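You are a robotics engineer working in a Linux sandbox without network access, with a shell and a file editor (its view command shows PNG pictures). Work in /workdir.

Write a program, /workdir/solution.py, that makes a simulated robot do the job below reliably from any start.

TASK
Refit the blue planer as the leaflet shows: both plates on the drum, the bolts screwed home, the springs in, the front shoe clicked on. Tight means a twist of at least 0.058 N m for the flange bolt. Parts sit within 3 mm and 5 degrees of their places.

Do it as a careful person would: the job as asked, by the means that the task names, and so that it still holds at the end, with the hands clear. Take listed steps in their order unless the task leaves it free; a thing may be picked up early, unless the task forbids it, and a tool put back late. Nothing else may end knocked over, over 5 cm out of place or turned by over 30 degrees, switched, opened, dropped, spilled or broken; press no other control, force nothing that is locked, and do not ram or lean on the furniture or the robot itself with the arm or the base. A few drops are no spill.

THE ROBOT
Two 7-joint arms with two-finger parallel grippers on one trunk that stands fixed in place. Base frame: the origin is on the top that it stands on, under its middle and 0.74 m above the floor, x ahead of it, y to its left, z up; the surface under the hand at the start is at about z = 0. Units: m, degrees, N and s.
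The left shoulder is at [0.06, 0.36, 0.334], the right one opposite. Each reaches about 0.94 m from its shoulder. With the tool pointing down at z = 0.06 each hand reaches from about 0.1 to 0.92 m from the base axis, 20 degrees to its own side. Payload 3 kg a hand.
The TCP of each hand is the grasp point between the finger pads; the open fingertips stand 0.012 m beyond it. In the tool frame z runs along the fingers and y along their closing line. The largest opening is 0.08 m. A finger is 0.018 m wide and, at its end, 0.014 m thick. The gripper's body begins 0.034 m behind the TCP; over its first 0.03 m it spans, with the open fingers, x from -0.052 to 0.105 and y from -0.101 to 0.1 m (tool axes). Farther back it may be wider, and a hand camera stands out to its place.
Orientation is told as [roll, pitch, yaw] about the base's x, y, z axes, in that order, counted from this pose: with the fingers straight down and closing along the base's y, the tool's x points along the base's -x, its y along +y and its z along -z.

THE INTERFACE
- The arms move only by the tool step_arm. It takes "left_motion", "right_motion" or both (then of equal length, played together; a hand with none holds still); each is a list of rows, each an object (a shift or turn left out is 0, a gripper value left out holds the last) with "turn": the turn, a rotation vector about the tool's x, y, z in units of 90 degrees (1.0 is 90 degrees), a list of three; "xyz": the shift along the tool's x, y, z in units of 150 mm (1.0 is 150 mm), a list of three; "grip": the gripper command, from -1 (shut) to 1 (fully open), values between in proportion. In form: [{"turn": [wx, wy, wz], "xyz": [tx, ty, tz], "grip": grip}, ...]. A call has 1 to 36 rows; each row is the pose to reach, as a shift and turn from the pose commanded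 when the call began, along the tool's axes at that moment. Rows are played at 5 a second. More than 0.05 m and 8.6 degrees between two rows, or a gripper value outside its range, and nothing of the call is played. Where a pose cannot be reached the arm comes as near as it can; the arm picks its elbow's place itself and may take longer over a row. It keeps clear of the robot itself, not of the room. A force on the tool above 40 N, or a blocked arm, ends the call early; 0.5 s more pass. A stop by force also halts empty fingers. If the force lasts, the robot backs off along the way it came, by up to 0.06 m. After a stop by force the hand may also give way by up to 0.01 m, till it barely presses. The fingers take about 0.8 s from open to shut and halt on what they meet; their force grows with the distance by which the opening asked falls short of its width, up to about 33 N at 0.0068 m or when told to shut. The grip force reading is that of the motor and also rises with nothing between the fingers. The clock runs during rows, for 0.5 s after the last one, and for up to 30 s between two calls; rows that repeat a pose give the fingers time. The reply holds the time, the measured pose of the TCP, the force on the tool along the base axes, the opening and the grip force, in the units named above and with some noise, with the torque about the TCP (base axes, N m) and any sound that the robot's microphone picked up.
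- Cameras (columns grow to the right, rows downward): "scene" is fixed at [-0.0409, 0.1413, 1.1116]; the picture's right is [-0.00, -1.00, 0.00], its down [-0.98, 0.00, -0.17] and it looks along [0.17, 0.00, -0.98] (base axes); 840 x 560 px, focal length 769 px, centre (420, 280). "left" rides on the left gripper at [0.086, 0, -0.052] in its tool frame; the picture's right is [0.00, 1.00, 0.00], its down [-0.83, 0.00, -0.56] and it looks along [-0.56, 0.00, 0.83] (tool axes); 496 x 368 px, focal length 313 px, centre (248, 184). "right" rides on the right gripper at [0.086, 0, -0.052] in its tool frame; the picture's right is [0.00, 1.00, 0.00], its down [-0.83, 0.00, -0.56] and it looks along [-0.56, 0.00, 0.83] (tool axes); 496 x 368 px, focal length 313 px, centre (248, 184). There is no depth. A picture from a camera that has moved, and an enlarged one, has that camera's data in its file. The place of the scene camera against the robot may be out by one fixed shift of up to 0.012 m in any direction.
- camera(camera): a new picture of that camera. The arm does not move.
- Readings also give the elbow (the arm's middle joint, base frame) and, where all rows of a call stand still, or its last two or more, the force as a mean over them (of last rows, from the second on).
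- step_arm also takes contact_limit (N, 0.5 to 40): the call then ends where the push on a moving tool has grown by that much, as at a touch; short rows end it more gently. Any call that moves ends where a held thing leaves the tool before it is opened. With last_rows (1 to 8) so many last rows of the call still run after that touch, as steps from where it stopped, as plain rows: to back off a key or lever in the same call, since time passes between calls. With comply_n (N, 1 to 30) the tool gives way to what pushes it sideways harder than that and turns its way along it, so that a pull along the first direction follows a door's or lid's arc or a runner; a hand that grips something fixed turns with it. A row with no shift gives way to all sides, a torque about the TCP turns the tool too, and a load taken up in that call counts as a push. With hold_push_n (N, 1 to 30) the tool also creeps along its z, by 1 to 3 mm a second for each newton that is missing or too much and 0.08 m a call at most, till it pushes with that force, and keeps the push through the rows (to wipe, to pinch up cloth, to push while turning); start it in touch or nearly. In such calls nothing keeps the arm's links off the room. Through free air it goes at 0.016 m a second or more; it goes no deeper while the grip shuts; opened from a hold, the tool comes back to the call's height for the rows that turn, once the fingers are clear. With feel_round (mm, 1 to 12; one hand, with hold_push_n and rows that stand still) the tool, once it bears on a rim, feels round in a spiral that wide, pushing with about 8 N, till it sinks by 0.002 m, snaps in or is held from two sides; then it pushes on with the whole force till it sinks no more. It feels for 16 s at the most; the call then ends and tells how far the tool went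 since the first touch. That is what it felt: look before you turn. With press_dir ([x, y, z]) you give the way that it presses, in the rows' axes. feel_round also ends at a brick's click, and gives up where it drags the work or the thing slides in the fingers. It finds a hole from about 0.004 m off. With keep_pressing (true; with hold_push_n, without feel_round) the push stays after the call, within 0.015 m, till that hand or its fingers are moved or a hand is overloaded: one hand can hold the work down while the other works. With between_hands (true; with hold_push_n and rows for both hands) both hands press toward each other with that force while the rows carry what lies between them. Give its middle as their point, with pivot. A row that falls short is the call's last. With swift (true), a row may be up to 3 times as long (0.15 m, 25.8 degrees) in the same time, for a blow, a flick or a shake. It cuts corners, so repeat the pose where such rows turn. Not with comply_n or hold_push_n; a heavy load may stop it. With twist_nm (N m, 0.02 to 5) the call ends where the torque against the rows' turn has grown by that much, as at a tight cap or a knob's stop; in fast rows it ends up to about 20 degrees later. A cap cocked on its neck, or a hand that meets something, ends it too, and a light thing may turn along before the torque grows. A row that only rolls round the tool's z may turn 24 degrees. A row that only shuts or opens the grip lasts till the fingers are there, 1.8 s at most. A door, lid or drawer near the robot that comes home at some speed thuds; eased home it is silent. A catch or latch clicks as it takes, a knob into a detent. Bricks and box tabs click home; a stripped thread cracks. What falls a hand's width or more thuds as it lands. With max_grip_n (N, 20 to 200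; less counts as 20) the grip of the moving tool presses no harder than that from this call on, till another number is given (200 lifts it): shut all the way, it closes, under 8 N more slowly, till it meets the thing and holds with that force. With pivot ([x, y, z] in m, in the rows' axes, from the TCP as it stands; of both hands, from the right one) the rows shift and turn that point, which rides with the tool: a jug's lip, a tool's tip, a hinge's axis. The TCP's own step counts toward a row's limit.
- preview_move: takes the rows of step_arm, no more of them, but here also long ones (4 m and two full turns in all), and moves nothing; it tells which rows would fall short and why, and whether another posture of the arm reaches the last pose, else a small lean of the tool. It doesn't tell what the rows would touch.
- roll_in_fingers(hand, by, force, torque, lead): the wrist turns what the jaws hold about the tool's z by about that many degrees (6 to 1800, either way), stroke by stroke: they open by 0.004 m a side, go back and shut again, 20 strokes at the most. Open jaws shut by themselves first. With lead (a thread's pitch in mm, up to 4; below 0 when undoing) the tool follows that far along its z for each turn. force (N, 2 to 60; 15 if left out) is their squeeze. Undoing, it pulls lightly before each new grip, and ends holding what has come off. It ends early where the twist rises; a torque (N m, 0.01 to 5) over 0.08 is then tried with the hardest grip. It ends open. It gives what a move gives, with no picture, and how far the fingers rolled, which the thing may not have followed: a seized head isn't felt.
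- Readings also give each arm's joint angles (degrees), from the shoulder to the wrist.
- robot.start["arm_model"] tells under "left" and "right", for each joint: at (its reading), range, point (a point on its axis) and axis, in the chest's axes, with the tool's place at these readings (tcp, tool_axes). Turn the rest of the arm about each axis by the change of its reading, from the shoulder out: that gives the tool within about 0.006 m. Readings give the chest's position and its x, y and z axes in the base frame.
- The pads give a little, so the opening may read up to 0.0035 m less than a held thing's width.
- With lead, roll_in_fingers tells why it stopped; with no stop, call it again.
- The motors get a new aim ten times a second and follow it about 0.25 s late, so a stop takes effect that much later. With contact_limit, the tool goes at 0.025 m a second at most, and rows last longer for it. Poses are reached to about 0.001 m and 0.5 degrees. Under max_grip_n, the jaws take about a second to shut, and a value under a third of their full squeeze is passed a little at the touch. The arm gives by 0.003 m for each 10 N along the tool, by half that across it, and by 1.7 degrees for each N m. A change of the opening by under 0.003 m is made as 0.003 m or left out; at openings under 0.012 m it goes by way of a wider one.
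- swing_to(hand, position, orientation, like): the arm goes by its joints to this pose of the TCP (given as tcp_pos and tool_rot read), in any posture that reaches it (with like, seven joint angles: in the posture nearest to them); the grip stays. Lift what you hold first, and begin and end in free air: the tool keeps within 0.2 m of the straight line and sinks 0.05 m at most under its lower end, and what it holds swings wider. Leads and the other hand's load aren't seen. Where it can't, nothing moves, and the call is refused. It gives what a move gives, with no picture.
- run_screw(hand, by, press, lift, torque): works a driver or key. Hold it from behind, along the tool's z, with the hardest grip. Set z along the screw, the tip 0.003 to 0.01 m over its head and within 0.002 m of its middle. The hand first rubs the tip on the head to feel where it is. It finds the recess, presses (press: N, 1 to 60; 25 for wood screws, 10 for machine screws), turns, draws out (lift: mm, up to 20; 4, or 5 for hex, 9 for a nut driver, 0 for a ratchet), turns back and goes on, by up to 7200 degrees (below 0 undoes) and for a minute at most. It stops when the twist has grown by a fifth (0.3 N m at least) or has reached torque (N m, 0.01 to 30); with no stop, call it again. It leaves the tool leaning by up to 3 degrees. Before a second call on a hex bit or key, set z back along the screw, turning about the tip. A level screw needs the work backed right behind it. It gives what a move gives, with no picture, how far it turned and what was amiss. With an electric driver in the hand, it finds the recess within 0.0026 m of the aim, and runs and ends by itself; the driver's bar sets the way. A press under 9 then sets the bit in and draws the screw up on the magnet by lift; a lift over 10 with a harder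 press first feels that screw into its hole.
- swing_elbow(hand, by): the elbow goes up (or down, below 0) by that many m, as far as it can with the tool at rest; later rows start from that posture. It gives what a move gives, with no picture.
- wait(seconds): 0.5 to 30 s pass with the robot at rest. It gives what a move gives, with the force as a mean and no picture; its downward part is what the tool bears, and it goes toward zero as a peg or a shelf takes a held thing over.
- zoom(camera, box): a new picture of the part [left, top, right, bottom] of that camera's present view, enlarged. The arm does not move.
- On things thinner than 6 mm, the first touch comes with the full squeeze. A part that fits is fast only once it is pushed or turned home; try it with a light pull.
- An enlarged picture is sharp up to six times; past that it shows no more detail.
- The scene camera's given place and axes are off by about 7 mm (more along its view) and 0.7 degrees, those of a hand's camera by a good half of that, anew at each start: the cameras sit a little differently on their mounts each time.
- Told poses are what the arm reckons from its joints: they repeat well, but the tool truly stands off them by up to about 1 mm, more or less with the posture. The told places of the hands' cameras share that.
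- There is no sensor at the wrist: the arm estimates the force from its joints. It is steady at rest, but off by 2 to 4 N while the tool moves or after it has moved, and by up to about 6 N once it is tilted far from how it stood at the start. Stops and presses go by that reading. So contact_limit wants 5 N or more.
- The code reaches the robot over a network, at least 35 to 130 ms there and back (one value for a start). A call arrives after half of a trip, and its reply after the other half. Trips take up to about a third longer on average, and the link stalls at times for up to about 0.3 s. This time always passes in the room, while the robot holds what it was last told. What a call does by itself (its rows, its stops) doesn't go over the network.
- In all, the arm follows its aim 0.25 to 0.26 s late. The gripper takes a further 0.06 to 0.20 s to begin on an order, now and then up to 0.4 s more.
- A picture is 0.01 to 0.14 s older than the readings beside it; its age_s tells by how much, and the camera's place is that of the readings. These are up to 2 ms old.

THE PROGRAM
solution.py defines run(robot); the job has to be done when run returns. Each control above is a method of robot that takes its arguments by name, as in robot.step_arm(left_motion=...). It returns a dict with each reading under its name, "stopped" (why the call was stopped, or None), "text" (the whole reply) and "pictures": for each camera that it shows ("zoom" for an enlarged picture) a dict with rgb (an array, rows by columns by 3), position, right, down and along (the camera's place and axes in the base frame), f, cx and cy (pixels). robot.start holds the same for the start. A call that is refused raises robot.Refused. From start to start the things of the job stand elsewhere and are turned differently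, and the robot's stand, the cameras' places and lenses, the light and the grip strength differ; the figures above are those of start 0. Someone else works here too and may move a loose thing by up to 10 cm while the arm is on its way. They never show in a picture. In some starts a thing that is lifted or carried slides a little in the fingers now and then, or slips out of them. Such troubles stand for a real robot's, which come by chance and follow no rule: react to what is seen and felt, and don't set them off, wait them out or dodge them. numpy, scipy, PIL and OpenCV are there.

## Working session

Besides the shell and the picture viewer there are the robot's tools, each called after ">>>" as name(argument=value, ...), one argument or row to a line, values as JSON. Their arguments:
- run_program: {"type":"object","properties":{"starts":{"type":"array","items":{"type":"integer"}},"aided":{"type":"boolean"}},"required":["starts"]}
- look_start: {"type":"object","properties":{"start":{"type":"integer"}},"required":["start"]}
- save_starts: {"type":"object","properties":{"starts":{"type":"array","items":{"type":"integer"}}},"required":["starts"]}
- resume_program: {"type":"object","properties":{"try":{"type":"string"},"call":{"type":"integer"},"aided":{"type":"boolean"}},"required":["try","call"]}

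Start 0 reads:
clock: 0.0
left_tcp_pos: [0.5162, 0.4165, 0.4019]
left_tool_rot: [0.3, -0.1, -0.2]
left_ft_force: [0.0, 0.0, 0.0]
left_torque: [0.0, 0.0, 0.0]
left_opening: 0.08
left_grip_force: 0.1
left_joint angles: [-5.7, -17.8, -1.1, 127.4, -0.7, 70.3, -6.8]
left_elbow: [0.0421, 0.36, 0.66]
right_tcp_pos: [0.4852, -0.006, 0.4513]
right_tool_rot: [0.0, 0.0, 0.0]
right_ft_force: [0.0, 0.0, 0.0]
right_torque: [0.0, 0.0, 0.0]
right_opening: 0.08
right_grip_force: 0.0
right_joint angles: [34.6, -1.8, 5.1, 103.1, 0.2, 78.7, 39.6]
right_elbow: [0.115, -0.313, 0.6531]
chest position: [0.0001, 0.0001, 0.3341]
chest axes: [[1.0, 0.0004, 0.0], [-0.0004, 1.0, 0.0], [0.0, 0.0, 1.0]]
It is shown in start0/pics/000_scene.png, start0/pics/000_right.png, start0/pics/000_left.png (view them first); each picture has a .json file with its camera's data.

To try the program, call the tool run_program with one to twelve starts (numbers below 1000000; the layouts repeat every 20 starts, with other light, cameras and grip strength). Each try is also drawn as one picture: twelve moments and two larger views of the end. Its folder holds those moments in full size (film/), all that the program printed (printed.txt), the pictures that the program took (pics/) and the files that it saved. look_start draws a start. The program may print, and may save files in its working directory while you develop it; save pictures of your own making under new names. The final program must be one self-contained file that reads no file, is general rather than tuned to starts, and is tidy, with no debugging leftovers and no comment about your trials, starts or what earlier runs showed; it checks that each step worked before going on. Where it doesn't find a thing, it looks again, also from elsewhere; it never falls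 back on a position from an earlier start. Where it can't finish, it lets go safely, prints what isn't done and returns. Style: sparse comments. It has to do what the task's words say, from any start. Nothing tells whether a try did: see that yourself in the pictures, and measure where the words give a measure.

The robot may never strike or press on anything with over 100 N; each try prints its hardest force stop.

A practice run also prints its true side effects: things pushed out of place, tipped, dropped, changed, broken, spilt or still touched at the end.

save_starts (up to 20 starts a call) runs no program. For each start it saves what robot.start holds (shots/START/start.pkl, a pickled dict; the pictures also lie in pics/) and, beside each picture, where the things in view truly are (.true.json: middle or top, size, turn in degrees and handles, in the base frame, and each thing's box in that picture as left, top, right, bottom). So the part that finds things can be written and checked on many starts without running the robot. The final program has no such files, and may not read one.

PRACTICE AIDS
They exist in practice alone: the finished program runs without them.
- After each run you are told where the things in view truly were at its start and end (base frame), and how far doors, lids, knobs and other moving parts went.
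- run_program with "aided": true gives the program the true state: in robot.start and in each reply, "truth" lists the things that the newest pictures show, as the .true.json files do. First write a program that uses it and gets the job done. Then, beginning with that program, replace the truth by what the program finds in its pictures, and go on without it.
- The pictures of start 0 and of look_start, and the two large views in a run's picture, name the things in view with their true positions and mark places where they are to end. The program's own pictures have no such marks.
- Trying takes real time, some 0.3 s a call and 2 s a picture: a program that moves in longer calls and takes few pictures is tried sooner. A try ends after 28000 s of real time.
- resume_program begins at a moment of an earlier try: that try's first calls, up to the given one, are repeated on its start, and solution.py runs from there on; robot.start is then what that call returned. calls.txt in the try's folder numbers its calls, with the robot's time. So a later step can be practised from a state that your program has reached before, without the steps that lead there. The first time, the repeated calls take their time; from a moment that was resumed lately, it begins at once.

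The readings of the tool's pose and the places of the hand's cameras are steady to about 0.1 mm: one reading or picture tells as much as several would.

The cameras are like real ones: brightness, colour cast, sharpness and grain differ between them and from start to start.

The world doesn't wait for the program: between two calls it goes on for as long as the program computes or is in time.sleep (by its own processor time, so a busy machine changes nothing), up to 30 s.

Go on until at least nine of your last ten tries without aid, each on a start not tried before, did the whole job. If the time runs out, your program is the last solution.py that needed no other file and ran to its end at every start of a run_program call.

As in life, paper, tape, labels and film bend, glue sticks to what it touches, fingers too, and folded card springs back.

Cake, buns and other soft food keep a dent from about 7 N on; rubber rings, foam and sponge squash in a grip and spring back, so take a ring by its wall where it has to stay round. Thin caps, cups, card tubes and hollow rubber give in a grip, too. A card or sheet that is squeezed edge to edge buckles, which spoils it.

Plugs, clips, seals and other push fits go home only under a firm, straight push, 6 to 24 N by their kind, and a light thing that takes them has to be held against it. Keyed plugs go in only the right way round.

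```bash
cd /workdir; ls -laR . | head -50; nproc; free -g; python3 -c "import cv2, scipy, numpy; print(cv2.__version__, scipy.__version__, numpy.__version__)"
```

```text
.:
total 16
drwxr-xr-x  4 agent agent 4096 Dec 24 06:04 .
drwxr-xr-x 22 root  root  4096 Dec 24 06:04 ..
drwxr-xr-x  2 agent agent 4096 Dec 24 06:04 pics
drwxr-xr-x  3 agent agent 4096 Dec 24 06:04 start0

./pics:
total 8
drwxr-xr-x 2 agent agent 4096 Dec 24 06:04 .
drwxr-xr-x 4 agent agent 4096 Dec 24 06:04 ..

./start0:
total 12
drwxr-xr-x 3 agent agent 4096 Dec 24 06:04 .
drwxr-xr-x 4 agent agent 4096 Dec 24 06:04 ..
drwxr-xr-x 2 agent agent 4096 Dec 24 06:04 pics

./start0/pics:
total 1088
drwxr-xr-x 2 agent agent   4096 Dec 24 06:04 .
drwxr-xr-x 3 agent agent   4096 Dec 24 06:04 ..
-rw-r--r-- 1 agent agent    194 Jan  1  1970 000_left.json
-rw-r--r-- 1 agent agent 232336 Jan  1  1970 000_left.png
-rw-r--r-- 1 agent agent    196 Jan  1  1970 000_right.json
-rw-r--r-- 1 agent agent 216849 Jan  1  1970 000_right.png
-rw-r--r-- 1 agent agent    193 Jan  1  1970 000_scene.json
-rw-r--r-- 1 agent agent 639145 Jan  1  1970 000_scene.png
2
               total        used        free      shared  buff/cache   available
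Mem:               3           0           3           0           0           3
Swap:              0           0           0
4.12.0 1.16.1 2.3.5
```

View /workdir/start0/pics/000_scene.png

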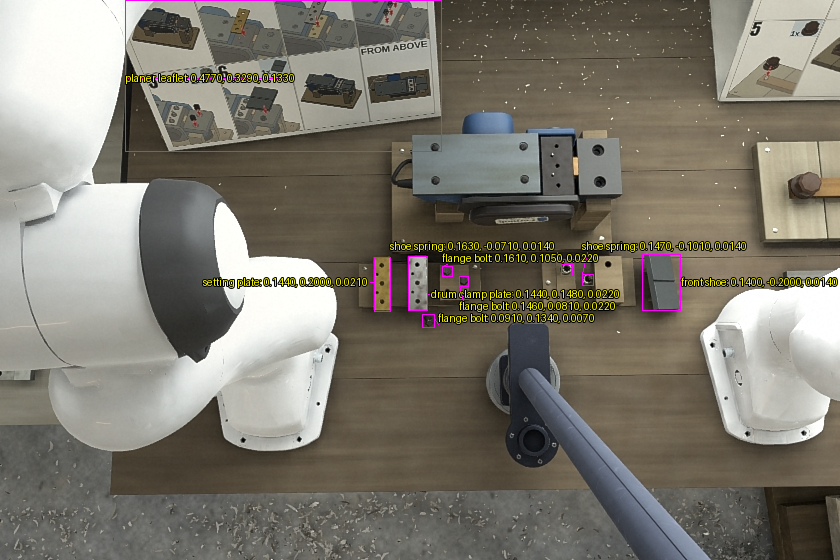

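View /workdir/start0/pics/000_right.png

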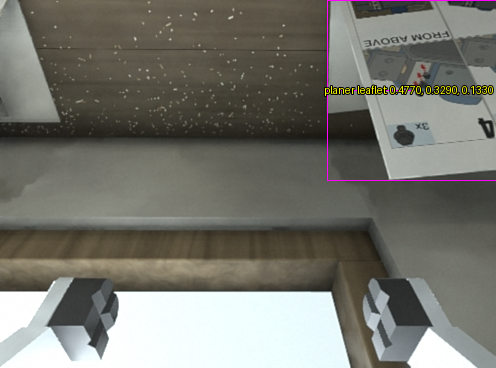

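View /workdir/start0/pics/000_left.png

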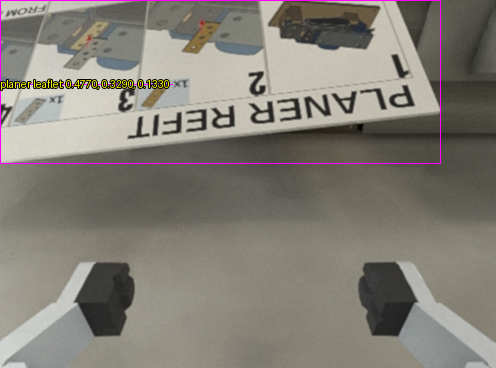

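>>> save_starts(
  starts=[0,1,2,3,4,5,6,7,8,9,10,11,12,13,14,15,16,17,18,19],
)

```text
shots/0: start.pkl, pics/000_scene.true.json, pics/000_right.true.json, pics/000_left.true.json
shots/1: start.pkl, pics/000_scene.true.json, pics/000_right.true.json, pics/000_left.true.json
shots/2: start.pkl, pics/000_scene.true.json, pics/000_right.true.json, pics/000_left.true.json
shots/3: start.pkl, pics/000_scene.true.json, pics/000_right.true.json, pics/000_left.true.json
shots/4: start.pkl, pics/000_scene.true.json, pics/000_right.true.json, pics/000_left.true.json
shots/5: start.pkl, pics/000_scene.true.json, pics/000_right.true.json, pics/000_left.true.json
shots/6: start.pkl, pics/000_scene.true.json, pics/000_right.true.json, pics/000_left.true.json
shots/7: start.pkl, pics/000_scene.true.json, pics/000_right.true.json, pics/000_left.true.json
shots/8: start.pkl, pics/000_scene.true.json, pics/000_right.true.json, pics/000_left.true.json
shots/9: start.pkl, pics/000_scene.true.json, pics/000_right.true.json, pics/000_left.true.json
shots/10: start.pkl, pics/000_scene.true.json, pics/000_right.true.json, pics/000_left.true.json
shots/11: start.pkl, pics/000_scene.true.json, pics/000_right.true.json, pics/000_left.true.json
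shots/12: start.pkl, pics/000_scene.true.json, pics/000_right.true.json, pics/000_left.true.json
shots/13: start.pkl, pics/000_scene.true.json, pics/000_right.true.json, pics/000_left.true.json
shots/14: start.pkl, pics/000_scene.true.json, pics/000_right.true.json, pics/000_left.true.json
shots/15: start.pkl, pics/000_scene.true.json, pics/000_right.true.json, pics/000_left.true.json
shots/16: start.pkl, pics/000_scene.true.json, pics/000_right.true.json, pics/000_left.true.json
shots/17: start.pkl, pics/000_scene.true.json, pics/000_right.true.json, pics/000_left.true.json
shots/18: start.pkl, pics/000_scene.true.json, pics/000_right.true.json, pics/000_left.true.json
shots/19: start.pkl, pics/000_scene.true.json, pics/000_right.true.json, pics/000_left.true.json
```

```bash
cd /workdir; cat start0/pics/*.json; ls -R shots | head -30; cat shots/0/pics/*scene*.true.json
```

```text
{"position": [0.4295, 0.4175, 0.4537], "right": [0.0054, 1.0, 0.0057], "down": [0.8259, -0.0076, 0.5636], "along": [0.5637, 0.0016, -0.826], "f": 312.6, "cx": 248.0, "cy": 184.0, "age_s": 0.042}{"position": [0.3986, -0.0065, 0.5034], "right": [0.0011, 1.0, 0.0012], "down": [0.8266, -0.0016, 0.5629], "along": [0.5629, 0.0003, -0.8266], "f": 312.6, "cx": 248.0, "cy": 184.0, "age_s": 0.051}{"position": [-0.0409, 0.1413, 1.1116], "right": [-0.0001, -1.0, 0.0], "down": [-0.9847, 0.0001, -0.1741], "along": [0.1741, 0.0, -0.9847], "f": 769.3, "cx": 420.0, "cy": 280.0, "age_s": 0.065}shots:
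0
1
10
11
12
13
14
15
16
17
18
19
2
3
4
5
6
7
8
9

shots/0:
pics
start.pkl

shots/0/pics:
000_left.json
000_left.png
000_left.true.json
{"time_s": 0.0, "things": [{"name": "setting plate", "centre": [0.144, 0.2, 0.021], "size": [0.024, 0.079, 0.002], "yaw": -90.0, "tilt": 0, "foot_top_z": [0.02, 0.023], "box": [374, 257, 390, 311]}, {"name": "drum clamp plate", "centre": [0.144, 0.148, 0.022], "size": [0.027, 0.079, 0.004], "yaw": -90.0, "tilt": 0, "foot_top_z": [0.02, 0.024], "box": [408, 256, 427, 310]}, {"name": "shoe spring", "centre": [0.147, -0.101, 0.014], "size": [0.014, 0.014, 0.017], "yaw": -87.0, "tilt": 0, "foot_top_z": [0.006, 0.023], "box": [582, 274, 593, 285]}, {"name": "shoe spring", "centre": [0.163, -0.071, 0.014], "size": [0.014, 0.014, 0.017], "yaw": -90.0, "tilt": 0, "foot_top_z": [0.006, 0.023], "box": [561, 264, 572, 275]}, {"name": "flange bolt", "centre": [0.091, 0.134, 0.007], "size": [0.014, 0.014, 0.018], "yaw": -62.0, "tilt": 102, "foot_top_z": [-0.004, 0.019], "box": [422, 314, 434, 327]}, {"name": "flange bolt", "centre": [0.161, 0.105, 0.022], "size": [0.014, 0.014, 0.018], "yaw": -90.0, "tilt": 0, "foot_top_z": [0.013, 0.031], "box": [442, 266, 452, 276]}, {"name": "flange bolt", "centre": [0.146, 0.081, 0.022], "size": [0.014, 0.014, 0.018], "yaw": -90.0, "tilt": 0, "foot_top_z": [0.013, 0.031], "box": [459, 276, 468, 286]}, {"name": "front shoe", "centre": [0.14, -0.2, 0.014], "size": [0.058, 0.081, 0.033], "yaw": -84.0, "tilt": 42, "foot_top_z": [-0.018, 0.045], "box": [642, 254, 680, 310]}, {"name": "planer leaflet", "centre": [0.477, 0.329, 0.133], "size": [0.42, 0.193, 0.265], "yaw": -83.0, "tilt": 0, "foot_top_z": [0.0, 0.265], "box": [125, 0, 441, 151]}]}
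```

```bash
cd /workdir; python3 -c "
import pickle, json
from PIL import Image
s=pickle.load(open('shots/0/start.pkl','rb'))
for k,v in s.items():
    if k=='pictures':
        for c,p in v.items(): print(c,{a:(b if a!='rgb' else b.shape) for a,b in p.items()})
    else: print(k,':',v)
for i in range(20):
    t=json.load(open(f'shots/{i}/pics/000_scene.true.json'))
    print('---',i)
    for th in t['things']: print('  ',th['name'],th['centre'],th['yaw'],th['tilt'])
"

```

```text
stopped : None
text : clock: 0.0
left_tcp_pos: [0.5162, 0.4165, 0.4019]
left_tool_rot: [0.3, -0.1, -0.2]
left_ft_force: [0.0, 0.0, 0.0]
left_torque: [0.0, 0.0, 0.0]
left_opening: 0.08
left_grip_force: 0.1
left_joint angles: [-5.7, -17.8, -1.1, 127.4, -0.7, 70.3, -6.8]
left_elbow: [0.0421, 0.36, 0.66]
right_tcp_pos: [0.4852, -0.006, 0.4513]
right_tool_rot: [0.0, 0.0, 0.0]
right_ft_force: [0.0, 0.0, 0.0]
right_torque: [0.0, 0.0, 0.0]
right_opening: 0.08
right_grip_force: 0.0
right_joint angles: [34.6, -1.8, 5.1, 103.1, 0.2, 78.7, 39.6]
right_elbow: [0.115, -0.313, 0.6531]
chest position: [0.0001, 0.0001, 0.3341]
chest axes: [[1.0, 0.0004, 0.0], [-0.0004, 1.0, 0.0], [0.0, 0.0, 1.0]]
clock : 0.0
left_tcp_pos : [0.5162, 0.4165, 0.4019]
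left_tool_rot : [0.3, -0.1, -0.2]
left_ft_force : [0.0, 0.0, 0.0]
left_torque : [0.0, 0.0, 0.0]
left_opening : 0.08
left_grip_force : 0.1
left_joint angles : [-5.7, -17.8, -1.1, 127.4, -0.7, 70.3, -6.8]
left_elbow : [0.0421, 0.36, 0.66]
right_tcp_pos : [0.4852, -0.006, 0.4513]
right_tool_rot : [0.0, 0.0, 0.0]
right_ft_force : [0.0, 0.0, 0.0]
right_torque : [0.0, 0.0, 0.0]
right_opening : 0.08
right_grip_force : 0.0
right_joint angles : [34.6, -1.8, 5.1, 103.1, 0.2, 78.7, 39.6]
right_elbow : [0.115, -0.313, 0.6531]
chest position : [0.0001, 0.0001, 0.3341]
chest axes : [[1.0, 0.0004, 0.0], [-0.0004, 1.0, 0.0], [0.0, 0.0, 1.0]]
scene {'position': array([-0.0409,  0.1413,  1.1116]), 'right': array([-1.e-04, -1.e+00,  0.e+00]), 'down': array([-9.847e-01,  1.000e-04, -1.741e-01]), 'along': array([ 0.1741,  0.    , -0.9847]), 'f': 769.3, 'cx': 420.0, 'cy': 280.0, 'age_s': 0.065, 'rgb': (560, 840, 3)}
right {'position': array([ 0.3986, -0.0065,  0.5034]), 'right': array([0.0011, 1.    , 0.0012]), 'down': array([ 0.8266, -0.0016,  0.5629]), 'along': array([ 5.629e-01,  3.000e-04, -8.266e-01]), 'f': 312.6, 'cx': 248.0, 'cy': 184.0, 'age_s': 0.051, 'rgb': (368, 496, 3)}
left {'position': array([0.4295, 0.4175, 0.4537]), 'right': array([0.0054, 1.    , 0.0057]), 'down': array([ 0.8259, -0.0076,  0.5636]), 'along': array([ 0.5637,  0.0016, -0.826 ]), 'f': 312.6, 'cx': 248.0, 'cy': 184.0, 'age_s': 0.042, 'rgb': (368, 496, 3)}
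arm_model : {'left': {'at': [-5.7, -17.76, -1.12, 127.41, -0.65, 70.25, -6.78], 'range': [[-164.0, 164.0], [-99.0, 99.0], [-164.0, 164.0], [6.0, 174.0], [-164.0, 164.0], [-33.0, 179.0], [-209.0, 119.0]], 'point': [[0.06, 0.36, 0.0], [0.06, 0.36, 0.0], [-0.0359, 0.3504, 0.301], [0.0421, 0.3598, 0.3261], [0.4288, 0.4054, 0.2747], [0.4288, 0.4054, 0.2747], [0.5164, 0.4159, 0.1678]], 'axis': [[0.0, 0.0, -1.0], [-0.0993, 0.9951, 0.0], [0.3035, 0.0303, -0.9524], [-0.1178, 0.993, -0.0059], [-0.9354, -0.1089, 0.3364], [-0.114, 0.9935, 0.0048], [-0.001, -0.0049, 1.0]], 'slides': [False, False, False, False, False, False, False], 'tcp': [0.5165, 0.4164, 0.0678], 'tool_axes': [[-1.0, 0.0041, -0.001], [0.0041, 1.0, 0.005], [0.001, 0.0049, -1.0]]}, 'right': {'at': [34.56, -1.84, 5.11, 103.14, 0.16, 78.68, 39.63], 'range': [[-164.0, 164.0], [-99.0, 99.0], [-164.0, 164.0], [6.0, 174.0], [-164.0, 164.0], [-33.0, 179.0], [-209.0, 119.0]], 'point': [[0.06, -0.36, 0.0], [0.06, -0.36, 0.0], [0.0516, -0.3658, 0.3159], [0.1151, -0.3131, 0.3185], [0.4174, -0.0624, 0.3241], [0.4174, -0.0624, 0.3241], [0.4852, -0.0062, 0.2172]], 'axis': [[0.0, 0.0, 1.0], [-0.5673, 0.8235, 0.0], [-0.0264, -0.0182, 0.9995], [-0.6384, 0.7697, -0.0029], [0.7551, 0.6256, -0.196], [-0.638, 0.7701, -0.0001], [0.0002, 0.0001, -1.0]], 'slides': [False, False, False, False, False, False, False], 'tcp': [0.4852, -0.0062, 0.1172], 'tool_axes': [[-1.0, -0.0002, -0.0002], [-0.0002, 1.0, 0.0001], [0.0002, 0.0001, -1.0]]}}
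--- 0
   setting plate [0.144, 0.2, 0.021] -90.0 0
   drum clamp plate [0.144, 0.148, 0.022] -90.0 0
   shoe spring [0.147, -0.101, 0.014] -87.0 0
   shoe spring [0.163, -0.071, 0.014] -90.0 0
   flange bolt [0.091, 0.134, 0.007] -62.0 102
   flange bolt [0.161, 0.105, 0.022] -90.0 0
   flange bolt [0.146, 0.081, 0.022] -90.0 0
   front shoe [0.14, -0.2, 0.014] -84.0 42
   planer leaflet [0.477, 0.329, 0.133] -83.0 0
--- 1
   setting plate [0.244, 0.2, 0.021] -90.0 0
   drum clamp plate [0.244, 0.148, 0.022] -90.0 0
   shoe spring [0.225, -0.071, 0.014] -90.0 0
   shoe spring [0.263, -0.071, 0.014] -90.0 0
   flange bolt [0.231, 0.105, 0.022] -90.0 0
   flange bolt [0.261, 0.105, 0.022] -90.0 0
   flange bolt [0.246, 0.081, 0.022] -90.0 0
   front shoe [0.244, -0.129, 0.025] -90.0 0
   planer leaflet [0.564, 0.235, 0.133] -76.0 0
--- 2
   setting plate [0.194, 0.25, 0.021] -90.0 0
   drum clamp plate [0.194, 0.198, 0.022] -90.0 0
   shoe spring [0.175, -0.021, 0.014] -90.0 0
   shoe spring [0.213, -0.021, 0.014] -90.0 0
   flange bolt [0.181, 0.155, 0.022] -90.0 0
   flange bolt [0.211, 0.155, 0.022] -90.0 0
   flange bolt [0.201, 0.115, 0.019] 66.0 0
   front shoe [0.194, -0.079, 0.025] -90.0 0
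   planer leaflet [0.541, 0.347, 0.133] -93.0 0
--- 3
   setting plate [0.244, 0.35, 0.021] -90.0 0
   drum clamp plate [0.244, 0.298, 0.022] -90.0 0
   shoe spring [0.225, 0.079, 0.014] -90.0 0
   flange bolt [0.231, 0.255, 0.022] -90.0 0
   flange bolt [0.261, 0.255, 0.022] -90.0 0
   flange bolt [0.246, 0.231, 0.022] -90.0 0
   front shoe [0.31, -0.099, 0.017] 109.0 0
   planer leaflet [0.541, 0.495, 0.133] -79.0 0
--- 4
   setting plate [0.194, 0.25, 0.021] -90.0 0
   drum clamp plate [0.194, 0.198, 0.022] -90.0 0
   shoe spring [0.175, -0.021, 0.014] -90.0 0
   shoe spring [0.213, -0.021, 0.014] -90.0 0
   flange bolt [0.181, 0.155, 0.022] -90.0 0
   flange bolt [0.211, 0.155, 0.022] -90.0 0
   flange bolt [0.216, 0.12, 0.022] 29.0 7
   front shoe [0.194, -0.079, 0.025] -90.0 0
   planer leaflet [0.545, 0.333, 0.133] -80.0 0
--- 5
   setting plate [0.194, 0.25, 0.021] -90.0 0
   drum clamp plate [0.194, 0.198, 0.022] -90.0 0
   shoe spring [0.175, -0.021, 0.014] -90.0 0
   shoe spring [0.214, -0.022, 0.014] -108.0 0
   flange bolt [0.181, 0.155, 0.022] -90.0 0
   flange bolt [0.211, 0.155, 0.022] -90.0 0
   flange bolt [0.196, 0.131, 0.022] -90.0 0
   front shoe [0.18, -0.119, 0.018] -105.0 51
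   planer leaflet [0.521, 0.305, 0.133] -87.0 0
--- 6
   setting plate [0.244, 0.2, 0.021] -90.0 0
   drum clamp plate [0.244, 0.148, 0.022] -90.0 0
   shoe spring [0.25, -0.101, 0.014] -88.0 0
   shoe spring [0.263, -0.071, 0.014] -90.0 0
   flange bolt [0.231, 0.105, 0.022] -90.0 0
   flange bolt [0.261, 0.105, 0.022] -90.0 0
   flange bolt [0.246, 0.081, 0.022] -90.0 0
   front shoe [0.251, -0.185, 0.02] -179.0 8
   planer leaflet [0.557, 0.299, 0.133] -73.0 0
--- 7
   setting plate [0.244, 0.2, 0.021] -90.0 0
   drum clamp plate [0.244, 0.148, 0.022] -90.0 0
   shoe spring [0.263, -0.071, 0.014] -90.0 0
   flange bolt [0.231, 0.105, 0.022] -90.0 0
   flange bolt [0.261, 0.105, 0.022] -90.0 0
   flange bolt [0.239, 0.07, 0.022] -34.0 6
   front shoe [0.239, -0.203, 0.014] -87.0 42
   planer leaflet [0.547, 0.333, 0.133] -77.0 0
--- 8
   setting plate [0.244, 0.25, 0.021] -90.0 0
   drum clamp plate [0.244, 0.198, 0.022] -90.0 0
   shoe spring [0.225, -0.021, 0.014] -90.0 0
   shoe spring [0.262, -0.02, 0.014] -86.0 0
   flange bolt [0.231, 0.155, 0.022] -90.0 0
   flange bolt [0.261, 0.155, 0.022] -90.0 0
   flange bolt [0.246, 0.131, 0.022] -90.0 0
   front shoe [0.252, -0.143, 0.014] 99.0 42
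   planer leaflet [0.594, 0.379, 0.133] -91.0 0
--- 9
   setting plate [0.244, 0.1, 0.021] -90.0 0
   drum clamp plate [0.244, 0.048, 0.022] -90.0 0
   shoe spring [0.225, -0.17, 0.014] -83.0 0
   shoe spring [0.263, -0.171, 0.014] -90.0 0
   flange bolt [0.231, 0.005, 0.022] -90.0 0
   flange bolt [0.261, 0.005, 0.022] -90.0 0
   flange bolt [0.246, -0.019, 0.022] -90.0 0
   front shoe [0.244, -0.229, 0.025] -90.0 0
   planer leaflet [0.594, 0.138, 0.133] -91.0 0
--- 10
   setting plate [0.194, 0.2, 0.021] -90.0 0
   drum clamp plate [0.194, 0.148, 0.022] -90.0 0
   shoe spring [0.175, -0.071, 0.014] -90.0 0
   shoe spring [0.213, -0.071, 0.014] -90.0 0
   flange bolt [0.181, 0.105, 0.022] -90.0 0
   flange bolt [0.211, 0.105, 0.022] -90.0 0
   flange bolt [0.196, 0.081, 0.022] -90.0 0
   front shoe [0.194, -0.129, 0.025] -90.0 0
   planer leaflet [0.525, 0.27, 0.133] -83.0 0
--- 11
   setting plate [0.244, 0.15, 0.021] -90.0 0
   drum clamp plate [0.244, 0.098, 0.022] -90.0 0
   shoe spring [0.225, -0.121, 0.014] -90.0 0
   shoe spring [0.263, -0.121, 0.014] -90.0 0
   flange bolt [0.231, 0.055, 0.022] -90.0 0
   flange bolt [0.261, 0.055, 0.022] -90.0 0
   flange bolt [0.246, 0.031, 0.022] -90.0 0
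   front shoe [0.317, -0.345, 0.017] 36.0 0
   planer leaflet [0.579, 0.168, 0.133] -75.0 0
--- 12
   setting plate [0.194, 0.15, 0.021] -90.0 0
   drum clamp plate [0.194, 0.098, 0.022] -90.0 0
   shoe spring [0.17, -0.142, 0.014] -103.0 0
   shoe spring [0.221, -0.145, 0.014] -84.0 0
   flange bolt [0.181, 0.055, 0.022] -90.0 0
   flange bolt [0.211, 0.055, 0.022] -90.0 0
   flange bolt [0.196, 0.031, 0.022] -90.0 0
   front shoe [0.193, -0.237, 0.018] -168.0 42
   planer leaflet [0.549, 0.291, 0.133] -81.0 0
--- 13
   setting plate [0.244, 0.3, 0.021] -90.0 0
   drum clamp plate [0.244, 0.248, 0.022] -90.0 0
   shoe spring [0.225, 0.001, 0.014] -76.0 0
   shoe spring [0.266, 0.007, 0.014] -69.0 0
   flange bolt [0.231, 0.205, 0.022] -90.0 0
   flange bolt [0.261, 0.205, 0.022] -90.0 0
   flange bolt [0.246, 0.181, 0.022] -90.0 0
   front shoe [0.227, -0.094, 0.017] 113.0 0
   planer leaflet [0.619, 0.373, 0.133] -94.0 0
--- 14
   setting plate [0.144, 0.15, 0.021] -90.0 0
   drum clamp plate [0.144, 0.098, 0.022] -90.0 0
   shoe spring [0.125, -0.121, 0.014] -90.0 0
   shoe spring [0.163, -0.121, 0.014] -90.0 0
   flange bolt [0.131, 0.055, 0.022] -90.0 0
   flange bolt [0.161, 0.055, 0.022] -90.0 0
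   flange bolt [0.146, 0.031, 0.022] -90.0 0
   front shoe [0.144, -0.179, 0.025] -90.0 0
   planer leaflet [0.508, 0.275, 0.133] -87.0 0
--- 15
   setting plate [0.244, 0.25, 0.021] -90.0 0
   drum clamp plate [0.244, 0.198, 0.022] -90.0 0
   shoe spring [0.225, -0.021, 0.014] -90.0 0
   shoe spring [0.263, -0.021, 0.014] -90.0 0
   flange bolt [0.231, 0.155, 0.022] -90.0 0
   flange bolt [0.261, 0.155, 0.022] -90.0 0
   flange bolt [0.246, 0.131, 0.022] -90.0 0
   front shoe [0.241, -0.167, 0.017] 73.0 0
   planer leaflet [0.561, 0.309, 0.133] -77.0 0
--- 16
   setting plate [0.244, 0.1, 0.021] -90.0 0
   drum clamp plate [0.244, 0.048, 0.022] -90.0 0
   shoe spring [0.223, -0.196, 0.014] -80.0 0
   shoe spring [0.263, -0.171, 0.014] -90.0 0
   flange bolt [0.231, 0.005, 0.022] -90.0 0
   flange bolt [0.261, 0.005, 0.022] -90.0 0
   flange bolt [0.246, -0.019, 0.022] -90.0 0
   front shoe [0.241, -0.286, 0.018] 133.0 51
   planer leaflet [0.619, 0.196, 0.133] -94.0 0
   pivot nut [0.377, -0.52, 0.049] -90.0 0
--- 17
   setting plate [0.144, 0.2, 0.021] -90.0 0
   drum clamp plate [0.144, 0.148, 0.022] -90.0 0
   front shoe [0.142, -0.193, 0.017] 68.0 0
   planer leaflet [0.517, 0.324, 0.133] -90.0 0
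--- 18
   setting plate [0.244, 0.3, 0.021] -90.0 0
   drum clamp plate [0.244, 0.248, 0.022] -90.0 0
   shoe spring [0.225, 0.029, 0.014] -90.0 0
   shoe spring [0.244, -0.002, 0.014] -79.0 0
   flange bolt [0.231, 0.205, 0.022] -90.0 0
   flange bolt [0.261, 0.205, 0.022] -90.0 0
   flange bolt [0.246, 0.181, 0.022] -90.0 0
   front shoe [0.232, -0.082, 0.018] 96.0 51
   planer leaflet [0.552, 0.444, 0.133] -76.0 0
   door key [0.333, 0.766, 0.044] -90.0 4
   door knob [0.333, 0.815, 0.045] -90.0 0
--- 19
   setting plate [0.244, 0.1, 0.021] -90.0 0
   drum clamp plate [0.244, 0.048, 0.022] -90.0 0
   shoe spring [0.211, -0.149, 0.014] 12.0 0
   shoe spring [0.263, -0.171, 0.014] -90.0 0
   flange bolt [0.231, 0.005, 0.022] -90.0 0
   flange bolt [0.261, 0.005, 0.022] -90.0 0
   flange bolt [0.246, -0.019, 0.022] -90.0 0
   front shoe [0.244, -0.229, 0.025] -90.0 0
   planer leaflet [0.58, 0.248, 0.133] -84.0 0
   pivot nut [0.377, -0.52, 0.049] -90.0 0
```

```bash
cd /workdir; mkdir -p view; python3 -c "
from PIL import Image
for k in range(4):
    im=Image.new('RGB',(840*2,560*3))
    for j in range(6):
        i=k*6+j
        if i<20: im.paste(Image.open(f'shots/{i}/pics/000_scene.png'),((j%2)*840,(j//2)*560))
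    im.save(f'view/m{k}.png')
"

```

```text
(no output)
```

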